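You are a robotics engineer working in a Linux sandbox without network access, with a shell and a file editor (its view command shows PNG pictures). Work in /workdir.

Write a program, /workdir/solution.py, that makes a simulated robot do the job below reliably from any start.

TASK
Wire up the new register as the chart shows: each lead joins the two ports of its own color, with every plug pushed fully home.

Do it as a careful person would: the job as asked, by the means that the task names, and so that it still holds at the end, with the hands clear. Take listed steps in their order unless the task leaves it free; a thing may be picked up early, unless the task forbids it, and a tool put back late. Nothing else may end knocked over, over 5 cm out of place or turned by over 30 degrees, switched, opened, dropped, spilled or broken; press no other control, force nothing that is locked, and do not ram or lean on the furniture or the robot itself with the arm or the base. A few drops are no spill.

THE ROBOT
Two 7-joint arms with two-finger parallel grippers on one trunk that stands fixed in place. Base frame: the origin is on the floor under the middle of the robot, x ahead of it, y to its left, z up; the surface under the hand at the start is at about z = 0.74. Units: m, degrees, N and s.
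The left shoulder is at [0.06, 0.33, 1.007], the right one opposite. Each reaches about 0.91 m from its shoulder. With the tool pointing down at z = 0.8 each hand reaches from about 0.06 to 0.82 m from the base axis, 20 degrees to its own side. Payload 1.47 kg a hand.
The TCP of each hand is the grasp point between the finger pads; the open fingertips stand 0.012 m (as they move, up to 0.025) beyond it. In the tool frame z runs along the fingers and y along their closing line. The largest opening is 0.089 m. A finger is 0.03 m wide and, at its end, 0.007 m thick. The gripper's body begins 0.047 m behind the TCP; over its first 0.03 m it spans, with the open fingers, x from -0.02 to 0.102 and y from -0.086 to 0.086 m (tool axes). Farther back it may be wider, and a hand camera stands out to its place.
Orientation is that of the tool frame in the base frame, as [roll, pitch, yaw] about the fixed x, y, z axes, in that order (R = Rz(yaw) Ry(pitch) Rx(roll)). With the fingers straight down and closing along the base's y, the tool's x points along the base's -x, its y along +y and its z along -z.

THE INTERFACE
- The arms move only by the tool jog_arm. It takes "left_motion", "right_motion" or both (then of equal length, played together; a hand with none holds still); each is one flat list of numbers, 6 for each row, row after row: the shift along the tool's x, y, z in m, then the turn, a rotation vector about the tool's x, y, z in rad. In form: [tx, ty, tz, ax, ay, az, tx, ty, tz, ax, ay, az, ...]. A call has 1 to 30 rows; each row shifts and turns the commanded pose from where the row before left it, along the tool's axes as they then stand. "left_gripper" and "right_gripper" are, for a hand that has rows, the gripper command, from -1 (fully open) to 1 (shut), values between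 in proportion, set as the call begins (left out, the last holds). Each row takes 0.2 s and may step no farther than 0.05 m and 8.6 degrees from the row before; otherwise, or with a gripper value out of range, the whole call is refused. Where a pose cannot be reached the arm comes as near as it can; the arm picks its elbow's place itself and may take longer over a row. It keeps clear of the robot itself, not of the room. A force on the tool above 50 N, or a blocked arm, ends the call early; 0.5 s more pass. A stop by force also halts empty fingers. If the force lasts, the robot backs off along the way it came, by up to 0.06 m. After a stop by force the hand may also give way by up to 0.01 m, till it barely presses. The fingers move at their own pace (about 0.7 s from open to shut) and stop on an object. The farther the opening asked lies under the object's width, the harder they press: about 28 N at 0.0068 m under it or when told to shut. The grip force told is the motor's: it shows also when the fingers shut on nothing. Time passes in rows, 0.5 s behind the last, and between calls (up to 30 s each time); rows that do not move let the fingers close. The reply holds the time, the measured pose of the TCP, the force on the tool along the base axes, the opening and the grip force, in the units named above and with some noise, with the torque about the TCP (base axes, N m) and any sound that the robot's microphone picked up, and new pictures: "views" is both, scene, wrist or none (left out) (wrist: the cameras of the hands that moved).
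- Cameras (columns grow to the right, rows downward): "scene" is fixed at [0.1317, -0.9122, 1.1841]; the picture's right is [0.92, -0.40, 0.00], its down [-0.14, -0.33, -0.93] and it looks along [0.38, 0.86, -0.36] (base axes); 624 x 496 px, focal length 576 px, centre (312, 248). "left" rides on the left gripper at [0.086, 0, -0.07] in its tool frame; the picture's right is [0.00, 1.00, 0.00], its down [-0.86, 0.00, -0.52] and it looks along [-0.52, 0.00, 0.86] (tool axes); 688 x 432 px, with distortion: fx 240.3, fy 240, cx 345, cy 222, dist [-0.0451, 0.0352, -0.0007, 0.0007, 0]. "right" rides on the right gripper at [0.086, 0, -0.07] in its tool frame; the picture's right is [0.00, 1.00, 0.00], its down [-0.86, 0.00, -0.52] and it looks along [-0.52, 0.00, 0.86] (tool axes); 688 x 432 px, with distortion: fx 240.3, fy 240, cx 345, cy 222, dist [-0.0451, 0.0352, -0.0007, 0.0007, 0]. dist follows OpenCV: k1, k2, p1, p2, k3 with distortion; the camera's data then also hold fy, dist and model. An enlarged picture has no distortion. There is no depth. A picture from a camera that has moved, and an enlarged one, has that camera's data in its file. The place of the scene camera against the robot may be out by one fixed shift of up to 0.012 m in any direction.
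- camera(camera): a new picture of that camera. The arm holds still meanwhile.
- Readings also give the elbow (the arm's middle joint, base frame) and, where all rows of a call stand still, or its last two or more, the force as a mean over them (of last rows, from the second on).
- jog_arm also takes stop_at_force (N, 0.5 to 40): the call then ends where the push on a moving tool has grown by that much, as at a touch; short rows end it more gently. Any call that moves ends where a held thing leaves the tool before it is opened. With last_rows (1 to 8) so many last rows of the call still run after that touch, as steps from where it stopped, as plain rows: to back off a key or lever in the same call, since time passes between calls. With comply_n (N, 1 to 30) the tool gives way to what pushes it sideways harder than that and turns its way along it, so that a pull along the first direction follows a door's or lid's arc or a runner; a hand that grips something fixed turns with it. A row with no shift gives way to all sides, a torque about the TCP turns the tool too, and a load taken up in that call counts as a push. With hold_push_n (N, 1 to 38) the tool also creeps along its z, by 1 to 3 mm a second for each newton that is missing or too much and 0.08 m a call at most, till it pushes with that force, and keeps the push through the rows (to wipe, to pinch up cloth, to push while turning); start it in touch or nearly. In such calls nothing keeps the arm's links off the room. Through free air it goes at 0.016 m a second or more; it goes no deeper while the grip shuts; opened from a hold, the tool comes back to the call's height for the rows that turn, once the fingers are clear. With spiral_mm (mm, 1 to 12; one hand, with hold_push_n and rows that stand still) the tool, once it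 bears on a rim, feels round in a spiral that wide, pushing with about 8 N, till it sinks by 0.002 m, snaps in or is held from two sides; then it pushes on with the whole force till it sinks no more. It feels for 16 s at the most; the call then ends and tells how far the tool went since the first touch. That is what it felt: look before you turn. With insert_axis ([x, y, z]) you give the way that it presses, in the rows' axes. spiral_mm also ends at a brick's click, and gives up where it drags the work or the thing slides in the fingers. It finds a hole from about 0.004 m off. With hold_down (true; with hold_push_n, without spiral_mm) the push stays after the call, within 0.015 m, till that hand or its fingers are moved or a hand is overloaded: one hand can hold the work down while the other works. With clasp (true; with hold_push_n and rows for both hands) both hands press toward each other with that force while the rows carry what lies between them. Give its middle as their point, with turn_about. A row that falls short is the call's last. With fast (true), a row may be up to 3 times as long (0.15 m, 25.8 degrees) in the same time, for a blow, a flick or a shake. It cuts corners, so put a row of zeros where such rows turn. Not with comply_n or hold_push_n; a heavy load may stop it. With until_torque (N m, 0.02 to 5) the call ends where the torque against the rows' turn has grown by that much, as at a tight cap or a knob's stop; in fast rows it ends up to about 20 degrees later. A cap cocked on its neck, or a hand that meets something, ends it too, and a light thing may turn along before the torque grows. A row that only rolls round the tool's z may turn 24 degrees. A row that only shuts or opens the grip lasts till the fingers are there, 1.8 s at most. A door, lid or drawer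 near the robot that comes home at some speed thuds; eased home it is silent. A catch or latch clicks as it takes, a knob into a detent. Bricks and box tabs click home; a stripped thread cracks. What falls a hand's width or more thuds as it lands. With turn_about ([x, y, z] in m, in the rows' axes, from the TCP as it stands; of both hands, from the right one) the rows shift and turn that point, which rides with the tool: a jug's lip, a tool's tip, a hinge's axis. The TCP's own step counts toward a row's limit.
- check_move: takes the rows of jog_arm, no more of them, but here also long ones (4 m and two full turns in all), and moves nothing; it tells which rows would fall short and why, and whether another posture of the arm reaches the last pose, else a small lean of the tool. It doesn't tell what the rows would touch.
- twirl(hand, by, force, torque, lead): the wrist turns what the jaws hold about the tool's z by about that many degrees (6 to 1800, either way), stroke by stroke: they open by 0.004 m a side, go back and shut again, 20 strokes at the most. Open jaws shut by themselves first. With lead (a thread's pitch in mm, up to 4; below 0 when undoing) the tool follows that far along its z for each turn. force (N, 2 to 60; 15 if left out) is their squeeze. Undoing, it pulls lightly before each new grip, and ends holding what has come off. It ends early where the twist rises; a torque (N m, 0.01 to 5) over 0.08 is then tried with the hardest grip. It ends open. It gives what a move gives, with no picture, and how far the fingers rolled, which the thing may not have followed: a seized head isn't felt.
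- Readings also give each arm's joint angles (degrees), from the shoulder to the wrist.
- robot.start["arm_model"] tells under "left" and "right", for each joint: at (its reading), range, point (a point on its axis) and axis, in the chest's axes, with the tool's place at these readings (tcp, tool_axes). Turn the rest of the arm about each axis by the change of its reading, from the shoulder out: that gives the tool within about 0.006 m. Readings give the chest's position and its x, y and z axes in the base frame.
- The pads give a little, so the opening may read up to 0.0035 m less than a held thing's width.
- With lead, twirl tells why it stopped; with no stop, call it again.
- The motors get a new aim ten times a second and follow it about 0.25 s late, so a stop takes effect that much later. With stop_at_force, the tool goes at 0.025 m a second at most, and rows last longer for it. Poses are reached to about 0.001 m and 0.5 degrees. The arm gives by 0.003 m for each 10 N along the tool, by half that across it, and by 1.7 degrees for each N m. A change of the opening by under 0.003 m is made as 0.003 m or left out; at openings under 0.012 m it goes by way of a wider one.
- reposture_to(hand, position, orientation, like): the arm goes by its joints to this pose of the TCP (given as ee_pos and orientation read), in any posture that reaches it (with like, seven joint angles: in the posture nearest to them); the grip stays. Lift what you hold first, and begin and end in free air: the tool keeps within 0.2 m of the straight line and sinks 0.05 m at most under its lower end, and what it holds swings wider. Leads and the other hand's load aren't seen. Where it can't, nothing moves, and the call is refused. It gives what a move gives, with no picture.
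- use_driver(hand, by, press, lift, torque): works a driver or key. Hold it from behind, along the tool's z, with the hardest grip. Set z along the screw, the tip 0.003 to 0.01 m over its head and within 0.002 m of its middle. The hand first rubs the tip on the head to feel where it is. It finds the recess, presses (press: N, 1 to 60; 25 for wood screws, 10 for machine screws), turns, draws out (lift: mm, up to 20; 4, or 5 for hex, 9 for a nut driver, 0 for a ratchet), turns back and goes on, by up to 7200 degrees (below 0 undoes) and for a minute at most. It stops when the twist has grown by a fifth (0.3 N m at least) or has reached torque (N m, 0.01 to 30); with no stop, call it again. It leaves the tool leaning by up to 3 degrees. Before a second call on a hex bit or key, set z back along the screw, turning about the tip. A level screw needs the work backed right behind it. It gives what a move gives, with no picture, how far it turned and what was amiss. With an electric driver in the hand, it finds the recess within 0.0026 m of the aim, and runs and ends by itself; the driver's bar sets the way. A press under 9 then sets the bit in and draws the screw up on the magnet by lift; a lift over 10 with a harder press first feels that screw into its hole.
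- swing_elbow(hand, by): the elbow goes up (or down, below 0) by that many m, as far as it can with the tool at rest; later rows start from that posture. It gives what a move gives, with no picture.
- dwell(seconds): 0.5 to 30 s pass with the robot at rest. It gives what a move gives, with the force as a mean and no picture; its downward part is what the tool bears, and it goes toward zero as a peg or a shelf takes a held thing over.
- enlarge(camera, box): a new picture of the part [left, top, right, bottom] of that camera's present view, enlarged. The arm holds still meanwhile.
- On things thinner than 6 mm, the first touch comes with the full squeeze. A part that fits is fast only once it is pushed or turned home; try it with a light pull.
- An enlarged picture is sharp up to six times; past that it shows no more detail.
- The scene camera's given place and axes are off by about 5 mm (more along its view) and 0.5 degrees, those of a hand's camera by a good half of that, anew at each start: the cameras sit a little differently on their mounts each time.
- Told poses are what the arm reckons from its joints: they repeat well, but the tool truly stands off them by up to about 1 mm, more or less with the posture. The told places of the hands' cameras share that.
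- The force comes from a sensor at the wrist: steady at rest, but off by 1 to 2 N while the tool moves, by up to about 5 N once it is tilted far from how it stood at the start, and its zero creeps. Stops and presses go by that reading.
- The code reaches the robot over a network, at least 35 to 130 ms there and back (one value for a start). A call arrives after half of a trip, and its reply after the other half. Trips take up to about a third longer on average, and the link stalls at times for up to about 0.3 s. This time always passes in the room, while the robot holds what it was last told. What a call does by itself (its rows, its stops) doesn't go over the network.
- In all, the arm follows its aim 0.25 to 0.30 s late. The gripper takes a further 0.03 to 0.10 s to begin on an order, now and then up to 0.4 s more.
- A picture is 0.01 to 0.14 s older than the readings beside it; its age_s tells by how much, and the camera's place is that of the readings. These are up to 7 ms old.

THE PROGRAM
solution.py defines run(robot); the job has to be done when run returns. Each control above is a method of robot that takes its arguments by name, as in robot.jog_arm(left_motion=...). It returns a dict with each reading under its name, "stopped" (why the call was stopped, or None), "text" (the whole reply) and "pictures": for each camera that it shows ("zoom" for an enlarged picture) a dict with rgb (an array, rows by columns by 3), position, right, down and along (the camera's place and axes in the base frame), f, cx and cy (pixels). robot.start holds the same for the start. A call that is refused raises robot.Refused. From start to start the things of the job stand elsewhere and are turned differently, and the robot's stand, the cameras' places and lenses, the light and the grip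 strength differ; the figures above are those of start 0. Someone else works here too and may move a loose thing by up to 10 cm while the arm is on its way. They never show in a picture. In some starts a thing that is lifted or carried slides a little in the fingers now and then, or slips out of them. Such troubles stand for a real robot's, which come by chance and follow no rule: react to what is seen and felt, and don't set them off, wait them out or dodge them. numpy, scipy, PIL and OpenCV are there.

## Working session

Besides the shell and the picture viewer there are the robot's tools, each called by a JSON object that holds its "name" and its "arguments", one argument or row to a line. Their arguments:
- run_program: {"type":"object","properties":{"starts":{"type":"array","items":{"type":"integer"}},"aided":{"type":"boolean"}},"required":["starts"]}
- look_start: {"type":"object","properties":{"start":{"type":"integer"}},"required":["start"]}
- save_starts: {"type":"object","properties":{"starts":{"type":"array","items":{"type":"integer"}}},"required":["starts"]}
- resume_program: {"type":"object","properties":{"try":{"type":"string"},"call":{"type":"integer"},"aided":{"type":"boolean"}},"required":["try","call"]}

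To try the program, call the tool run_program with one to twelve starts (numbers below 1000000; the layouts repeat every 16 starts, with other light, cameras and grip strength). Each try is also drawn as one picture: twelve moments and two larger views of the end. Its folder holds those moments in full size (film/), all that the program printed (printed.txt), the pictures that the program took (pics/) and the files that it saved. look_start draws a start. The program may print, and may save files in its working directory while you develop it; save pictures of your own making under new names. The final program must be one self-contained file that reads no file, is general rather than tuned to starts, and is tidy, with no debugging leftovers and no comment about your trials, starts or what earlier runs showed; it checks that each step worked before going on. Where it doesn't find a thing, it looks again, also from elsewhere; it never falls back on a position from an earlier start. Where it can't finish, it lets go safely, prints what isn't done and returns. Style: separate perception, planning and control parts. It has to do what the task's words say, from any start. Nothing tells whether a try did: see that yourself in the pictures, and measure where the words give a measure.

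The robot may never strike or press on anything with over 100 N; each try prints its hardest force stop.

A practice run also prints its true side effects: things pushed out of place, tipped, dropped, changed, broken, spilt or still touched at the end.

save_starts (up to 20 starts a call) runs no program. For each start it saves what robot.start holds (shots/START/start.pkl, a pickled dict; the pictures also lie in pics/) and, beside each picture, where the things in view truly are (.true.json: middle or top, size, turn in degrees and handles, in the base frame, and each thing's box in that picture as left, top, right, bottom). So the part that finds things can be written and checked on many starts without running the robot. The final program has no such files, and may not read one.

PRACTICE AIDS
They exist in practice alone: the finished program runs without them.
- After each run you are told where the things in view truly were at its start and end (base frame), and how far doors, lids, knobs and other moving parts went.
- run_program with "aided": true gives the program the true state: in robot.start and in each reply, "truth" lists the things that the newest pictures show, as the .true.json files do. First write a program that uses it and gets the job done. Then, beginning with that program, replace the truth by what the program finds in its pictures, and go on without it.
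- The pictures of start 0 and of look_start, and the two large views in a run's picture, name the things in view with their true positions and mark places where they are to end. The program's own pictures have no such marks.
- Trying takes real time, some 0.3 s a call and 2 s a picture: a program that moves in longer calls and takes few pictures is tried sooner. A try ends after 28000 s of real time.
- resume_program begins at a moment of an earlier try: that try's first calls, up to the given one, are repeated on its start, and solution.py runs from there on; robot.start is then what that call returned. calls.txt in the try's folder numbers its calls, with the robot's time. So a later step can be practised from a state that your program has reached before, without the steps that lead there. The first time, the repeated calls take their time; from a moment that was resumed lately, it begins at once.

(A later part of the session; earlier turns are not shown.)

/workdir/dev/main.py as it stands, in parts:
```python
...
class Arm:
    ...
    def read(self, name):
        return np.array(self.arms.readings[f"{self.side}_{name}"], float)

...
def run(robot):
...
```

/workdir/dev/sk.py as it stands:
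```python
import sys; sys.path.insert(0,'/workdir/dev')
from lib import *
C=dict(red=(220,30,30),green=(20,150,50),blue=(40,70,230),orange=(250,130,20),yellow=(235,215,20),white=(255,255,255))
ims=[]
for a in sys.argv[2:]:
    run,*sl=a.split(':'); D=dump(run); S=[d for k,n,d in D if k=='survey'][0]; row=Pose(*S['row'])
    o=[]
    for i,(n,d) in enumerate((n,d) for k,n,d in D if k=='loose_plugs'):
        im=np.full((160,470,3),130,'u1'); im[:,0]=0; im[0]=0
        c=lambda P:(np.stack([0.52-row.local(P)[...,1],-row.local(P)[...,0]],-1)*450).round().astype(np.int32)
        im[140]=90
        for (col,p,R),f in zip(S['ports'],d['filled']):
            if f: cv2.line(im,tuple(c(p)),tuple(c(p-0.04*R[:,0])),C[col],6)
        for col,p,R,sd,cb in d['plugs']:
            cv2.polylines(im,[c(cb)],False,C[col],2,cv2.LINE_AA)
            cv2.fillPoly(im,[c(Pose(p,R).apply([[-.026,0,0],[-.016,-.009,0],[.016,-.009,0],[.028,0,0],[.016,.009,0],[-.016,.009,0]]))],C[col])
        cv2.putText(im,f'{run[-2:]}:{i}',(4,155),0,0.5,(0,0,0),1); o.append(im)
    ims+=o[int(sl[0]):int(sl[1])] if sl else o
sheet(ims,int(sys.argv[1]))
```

View /tmp/a.png

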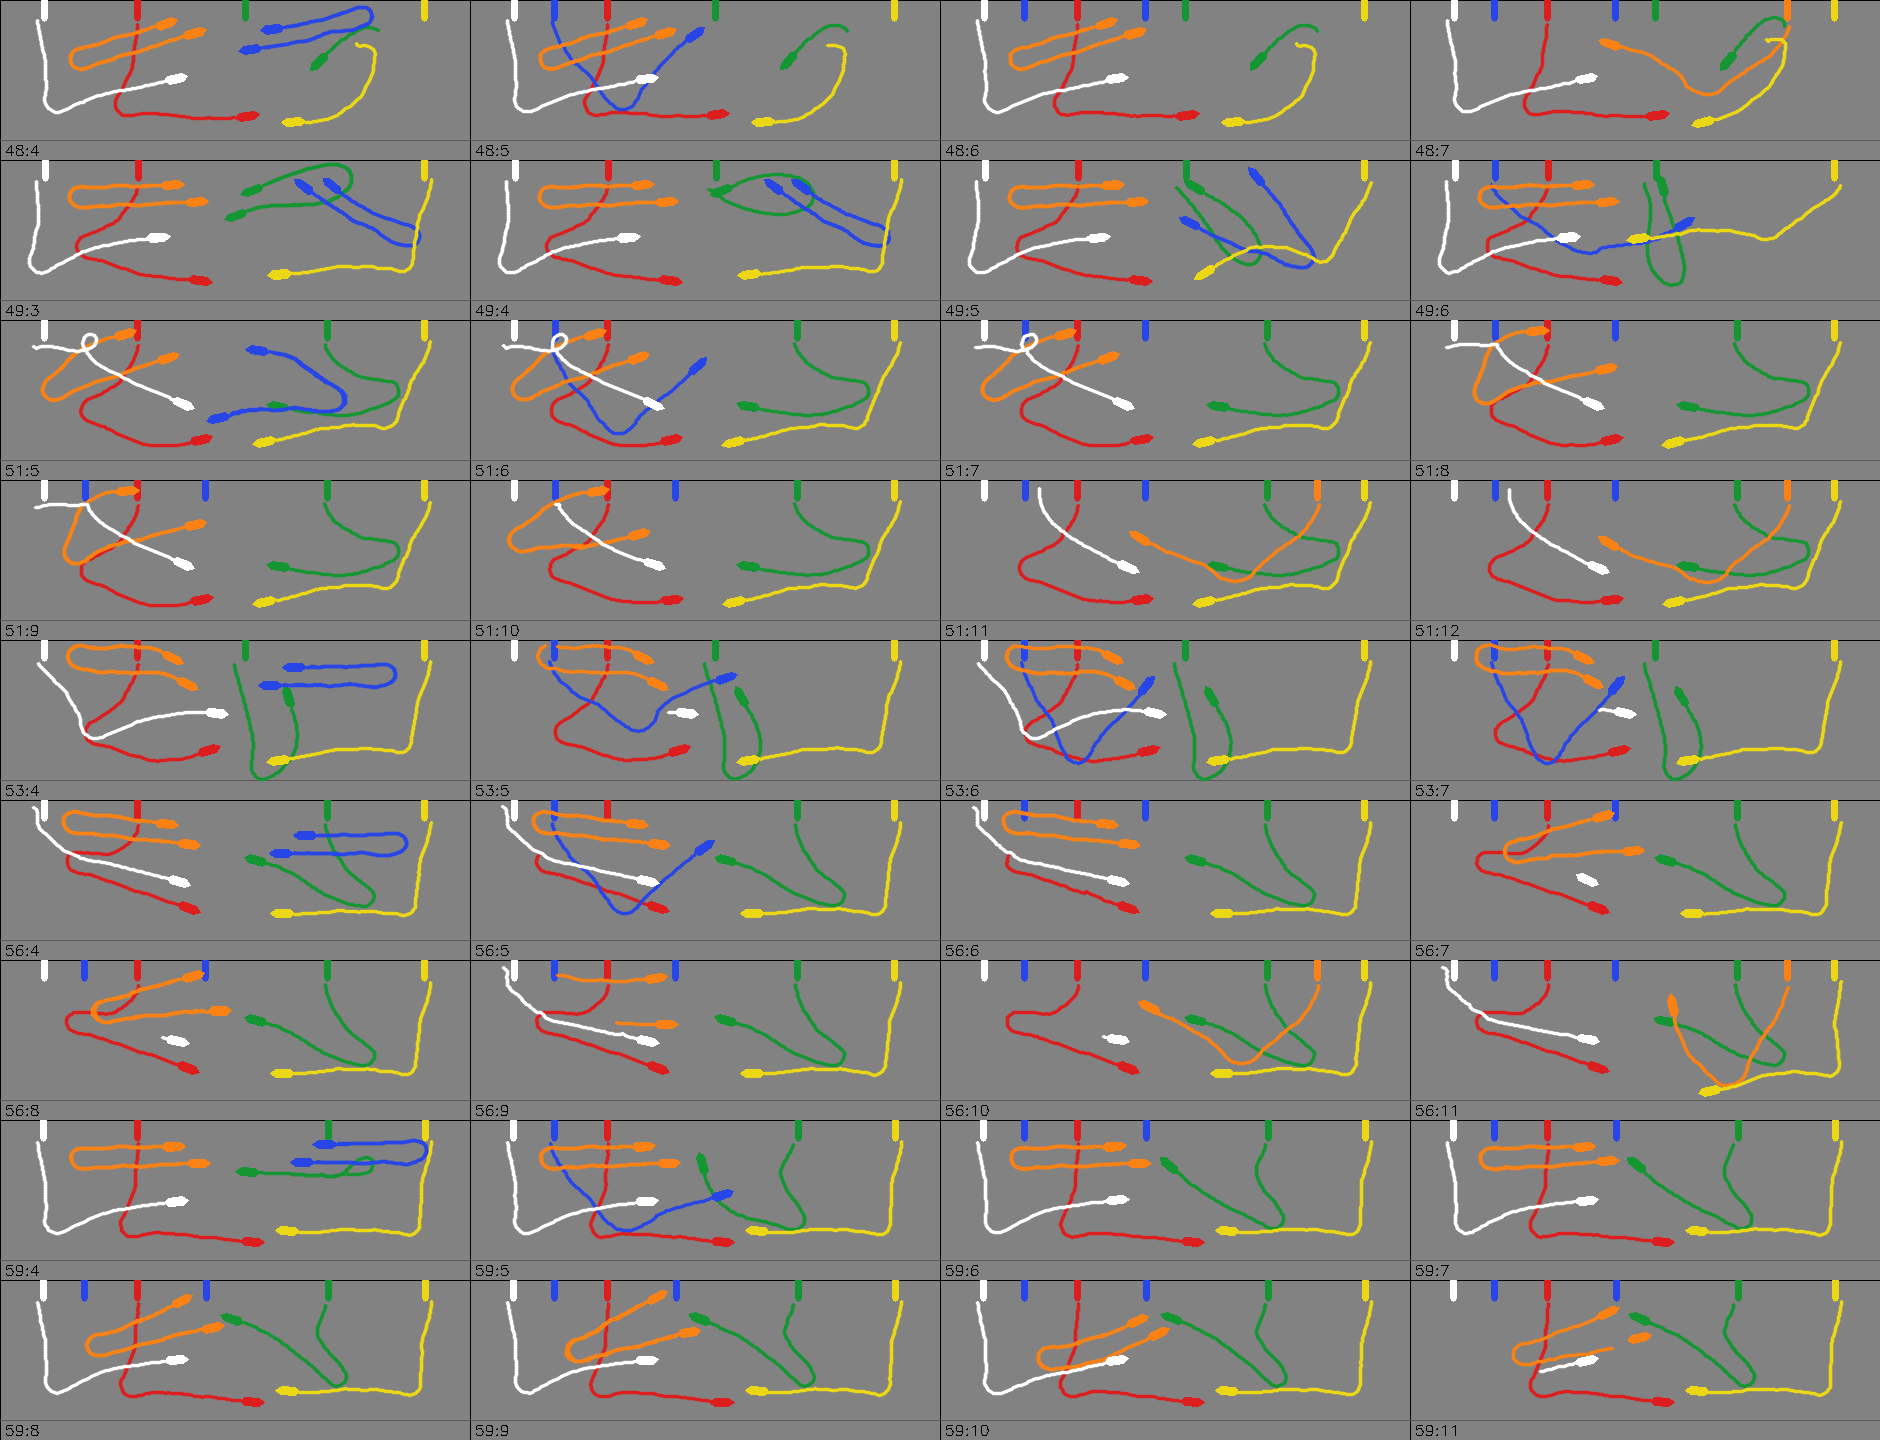

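```bash
cd /workdir && cat > dev/rd.py <<'E'
import sys,re
for a in sys.argv[1:]:
    run,i,*n=a.split(':'); b=open(f'/workdir/runs/{run.replace("_","_start")}/log.txt').read().split('choose_job:')[1:][int(i)]
    L=[re.sub(r" q\[.*?\]|\{.*?\}|\(\d+\.\ds\)| t\d+\.\d","",l).strip()[:135] for l in b.split('look_over_table')[0].split('do_job')[0].split('\n') if ' enlarge' not in l and 'jog1 ' not in l]
    print('==',a); print('\n'.join(L[:int(n[0]) if n else 99]))
E
python dev/rd.py 030_48:7:8 030_55:7:8 030_56:6:11 030_59:7:11 030_53:5:17 030_57:7:17
```

```text
== 030_48:7:8
left orange[501.0, -23.0]h73 body[500.0, -28.0] t5 e20 c0.44 -> Insertion [582.0, -168.0]h0 turns -107 -73 cost 0.61
#242 jog18 L [498.6, -31.0, 831.3] [179.7, 4.8, -107.3] F[-0.6, 0.1, 0.9] w26.7 R [319.4, -500.3, 1007.1] [-179.8, 0.1, 0.2] F[-0.5, -0
look_at_grip: orange[503.0, -14.0]h70 obs 0.44 moved [9.3, 1.5, 0.0] [0.0, 0.0, -2.6]
#244 jog2 L [506.2, -0.7, 806.7] [-179.5, 5.0, -109.6] F[-0.8, 0.4, 0.4] w21.5
#247 jog2 L [500.5, -20.1, 770.5] [-179.9, 5.4, -109.7] F[-0.6, 0.4, 0.4] w21.5
take_hold: SETBACK the fingers did not get a clean hold
#248 jog2 L [500.4, -20.1, 770.4] [180.0, 5.4, -109.7] F[-0.9, 0.6, 0.4] w31.3

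== 030_55:7:8
right orange[496.0, -82.0]h73 body[494.0, -86.0] t5 e20 c0.44 -> Insertion [584.0, -217.0]h0 turns -107 -73 cost 0.65
#240 jog18 L [320.2, 500.7, 1006.3] [-179.9, 0.2, -0.1] F[-0.1, -0.2, 1.1] w88.4 R [492.9, -88.6, 831.1] [-180.0, 4.8, -106.4] F[0.1, 0
look_at_grip: orange[498.0, -71.0]h71 obs 0.44 moved [10.5, 0.9, 0.0] [0.0, 0.0, -2.4]
#242 jog2 R [501.9, -58.7, 805.1] [179.9, 4.9, -109.1] F[0.4, 0.2, -0.3] w21.6
#245 jog2 R [496.1, -77.8, 770.7] [-180.0, 5.0, -108.6] F[0.1, 0.1, -0.2] w21.6
take_hold: SETBACK the fingers did not get a clean hold
#246 jog2 R [495.8, -77.7, 770.4] [179.9, 5.0, -108.6] F[-0.1, 0.1, -0.5] w31.2

== 030_56:6:11
right orange[503.0, 4.0]h-95 body[504.0, 9.0] t5 e0 c0.00 -> Tow [586.0, -416.0]h0 turns 85 95 cost 0.27
#202 jog18 L [318.4, 499.5, 1007.6] [-179.8, -0.1, 0.1] F[0.1, 0.4, -0.5] w88.4 R [502.9, 11.6, 829.4] [-179.5, 5.3, 85.1] F[-0.1, 0.2,
look_at_grip: orange[503.0, 4.0]h-97 obs 0.07 moved [0.5, -0.4, 0.0] [0.0, 0.0, -1.6]
#204 jog2 R [503.6, 10.8, 802.9] [179.6, 4.8, 83.2] F[0.0, 0.3, 0.3] w26.4
#206 jog2 R [502.8, 10.9, 766.4] [-179.8, 5.1, 83.4] F[-0.2, 0.5, 0.7] w16.8
take_hold: entry 0 w 0.0168 z 0.7664 [-5.1, 0.0, 19.9] [180.0, -5.0, 180.0]
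held_truth: [([0.502, 0.004, 0.747], 90, [0.74, 0.754])]
#208 jog2 R [502.3, 10.8, 831.1] [-179.8, 5.1, 83.4] F[-0.1, 0.3, -0.3] w16.8
#209 jog28 R [487.1, -64.5, 863.6] [179.7, 4.4, 89.5] F[3.0, 4.1, -3.9] w16.8   stopped in row 4 (right hand): the force on the tool ch
#211 jog3 R [486.0, -66.0, 772.7] [180.0, 4.9, 89.1] F[0.0, 0.4, 0.3] w16.8
#212 jog2 R [486.0, -65.9, 773.0] [-180.0, 4.8, 89.1] F[0.2, 0.7, 0.4] w26.4
== 030_59:7:11
right orange[462.0, 37.0]h-85 body[461.0, 42.0] t5 e0 c1.27 -> Tow [536.0, -365.0]h-0 turns 95 85 cost 0.20
#235 jog18 L [320.8, 500.5, 1007.1] [-179.9, -0.4, -0.3] F[0.2, -0.4, -0.1] w88.7 R [461.4, 43.2, 830.1] [-179.6, 5.4, 95.3] F[0.6, 0.3
look_at_grip: orange[462.0, 36.0]h-86 obs 0.28 moved [0.9, 0.1, 0.0] [0.0, 0.0, -1.1]
#237 jog2 R [460.9, 42.6, 806.5] [179.8, 4.8, 94.2] F[0.7, 0.6, 0.4] w22.0
#239 jog2 R [461.6, 42.5, 770.0] [179.9, 4.8, 94.2] F[0.7, 0.1, 0.7] w17.1
take_hold: entry 0 w 0.0171 z 0.77 [-4.9, -0.0, 23.5] [-180.0, -5.0, -180.0]
held_truth: [([0.461, 0.035, 0.747], 90, [0.74, 0.754])]
#241 jog2 R [461.9, 42.3, 835.3] [179.9, 4.8, 94.2] F[0.4, 0.4, -0.2] w17.1
#242 jog28 R [439.6, -18.6, 862.8] [179.8, 4.5, 97.5] F[3.7, 4.4, -3.6] w17.1   stopped in row 4 (right hand): the force on the tool ch
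#244 jog3 R [439.4, -20.0, 780.9] [-179.9, 5.0, 97.6] F[0.7, 0.9, 1.1] w17.1   stopped in row 3 (right hand): the force on the tool cha
#245 jog2 R [439.4, -19.9, 781.0] [-179.9, 5.0, 97.6] F[0.8, 1.1, 0.6] w26.4
== 030_53:5:17
right blue[515.0, -146.0]h-73 body[514.0, -141.0] t5 e0 c0.14 -> Insertion [583.0, -34.0]h0 turns 107 73 cost 0.11
#176 jog18 L [320.8, 500.4, 1006.5] [179.8, -0.1, -0.4] F[0.4, -0.3, 0.5] w88.8 R [512.8, -139.3, 831.5] [-180.0, 5.1, 106.9] F[-0.3, 0
look_at_grip: blue[514.0, -154.0]h-68 obs 0.99 moved [7.4, -3.5, 0.0] [0.0, 0.0, 4.7]
#178 jog2 R [519.5, -166.5, 806.6] [-180.0, 4.9, 111.5] F[-0.1, 0.2, -0.3] w22.5
#181 jog2 R [511.9, -147.5, 771.1] [-179.9, 5.0, 111.5] F[-0.1, 0.1, 0.1] w18.0
take_hold: entry 20 w 0.018 z 0.7711 [-4.3, 0.0, 26.1] [180.0, -5.0, 180.0]
held_truth: [([0.513, -0.151, 0.751], 71, [0.738, 0.765])]
#183 jog4 R [524.7, -179.5, 836.3] [-180.0, 5.0, 111.5] F[-0.3, 0.3, -0.2] w18.0
#184 jog14 R [537.8, -35.2, 800.4] [179.7, 5.1, -179.9] F[-0.5, 0.1, -0.4] w18.0
measure_held_plug: [0.1, 0.6, 0.0] [0.0, 0.0, 0.0]
measure_port: [2.0, 1.0, 0.0] [0.0, 0.0, 0.0] at [600.6, -33.5, 775.7] [0.0, 0.0, 0.1]
push_home: False blue tip [13.6, -0.1, 2.7]
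measure_held_plug: [1.5, 0.4, -0.0] [0.0, 0.0, 0.0]
measure_port: [0.2, 0.0, 0.0] [0.0, 0.0, 0.0] at [600.8, -33.4, 775.7] [0.0, 0.0, 0.1]
push_home: False blue tip [14.2, -0.1, 0.8]
measure_held_plug: [1.7, 0.2, 0.0] [0.0, 0.0, 0.0]
measure_port: [0.3, -0.3, 0.0] [0.0, 0.0, 0.0] at [601.1, -33.7, 775.7] [0.0, 0.0, 0.1]
== 030_57:7:17
left orange[505.0, -21.0]h68 body[503.0, -25.0] t5 e20 c0.44 -> Insertion [585.0, -166.0]h0 turns -112 -68 cost 0.62
#236 jog18 L [502.8, -26.8, 831.5] [-180.0, 5.0, -111.4] F[-0.1, -0.4, -0.1] w26.5 R [319.3, -499.9, 1007.3] [180.0, 0.2, -0.2] F[-0.3,
look_at_grip: orange[506.0, -16.0]h65 obs 0.51 moved [4.9, 1.2, 0.0] [0.0, 0.0, -3.6]
#238 jog2 L [512.5, -3.5, 806.1] [-179.9, 5.0, -115.4] F[-0.3, -0.8, 0.1] w21.8
#241 jog2 L [503.3, -21.9, 771.4] [179.6, 5.1, -115.5] F[0.0, -0.3, -0.1] w16.7
take_hold: entry 20 w 0.0167 z 0.7714 [-4.5, 0.0, 24.9] [180.0, -5.0, 180.0]
held_truth: [([0.505, -0.017, 0.75], 79, [0.738, 0.762])]
#243 jog4 L [518.4, 9.8, 836.1] [179.6, 5.1, -115.4] F[-0.1, -0.7, -0.4] w16.7
#244 jog14 L [539.3, -165.6, 800.5] [-179.8, 5.3, -179.8] F[-0.1, -0.5, -0.1] w17.3
measure_held_plug: [4.2, -0.1, -0.0] [0.0, 0.0, 0.0]
measure_port: [1.3, -0.4, 0.0] [0.0, 0.0, 0.0] at [602.0, -165.9, 775.7] [0.0, 0.0, 0.1]
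push_home: False orange tip [21.0, 0.0, 1.4]
measure_held_plug: [-7.0, -0.3, -0.0] [0.0, 0.0, 0.0]
measure_port: [0.5, -0.2, 0.0] [0.0, 0.0, 0.0] at [602.4, -166.2, 775.7] [0.0, 0.0, 0.1]
push_home: False orange tip [9.5, -0.2, -0.1]
measure_held_plug: [-8.2, -0.1, 0.0] [0.0, 0.0, 0.0]
measure_port: [-2.7, -0.3, 0.0] [0.0, 0.0, 0.0] at [599.8, -166.4, 775.7] [0.0, 0.0, 0.1]
```

```bash
cd /workdir && python dev/sk.py 4 030_start49:7:15 030_start60:0:16 030_start61:0:12
```

```text
(no output)
```

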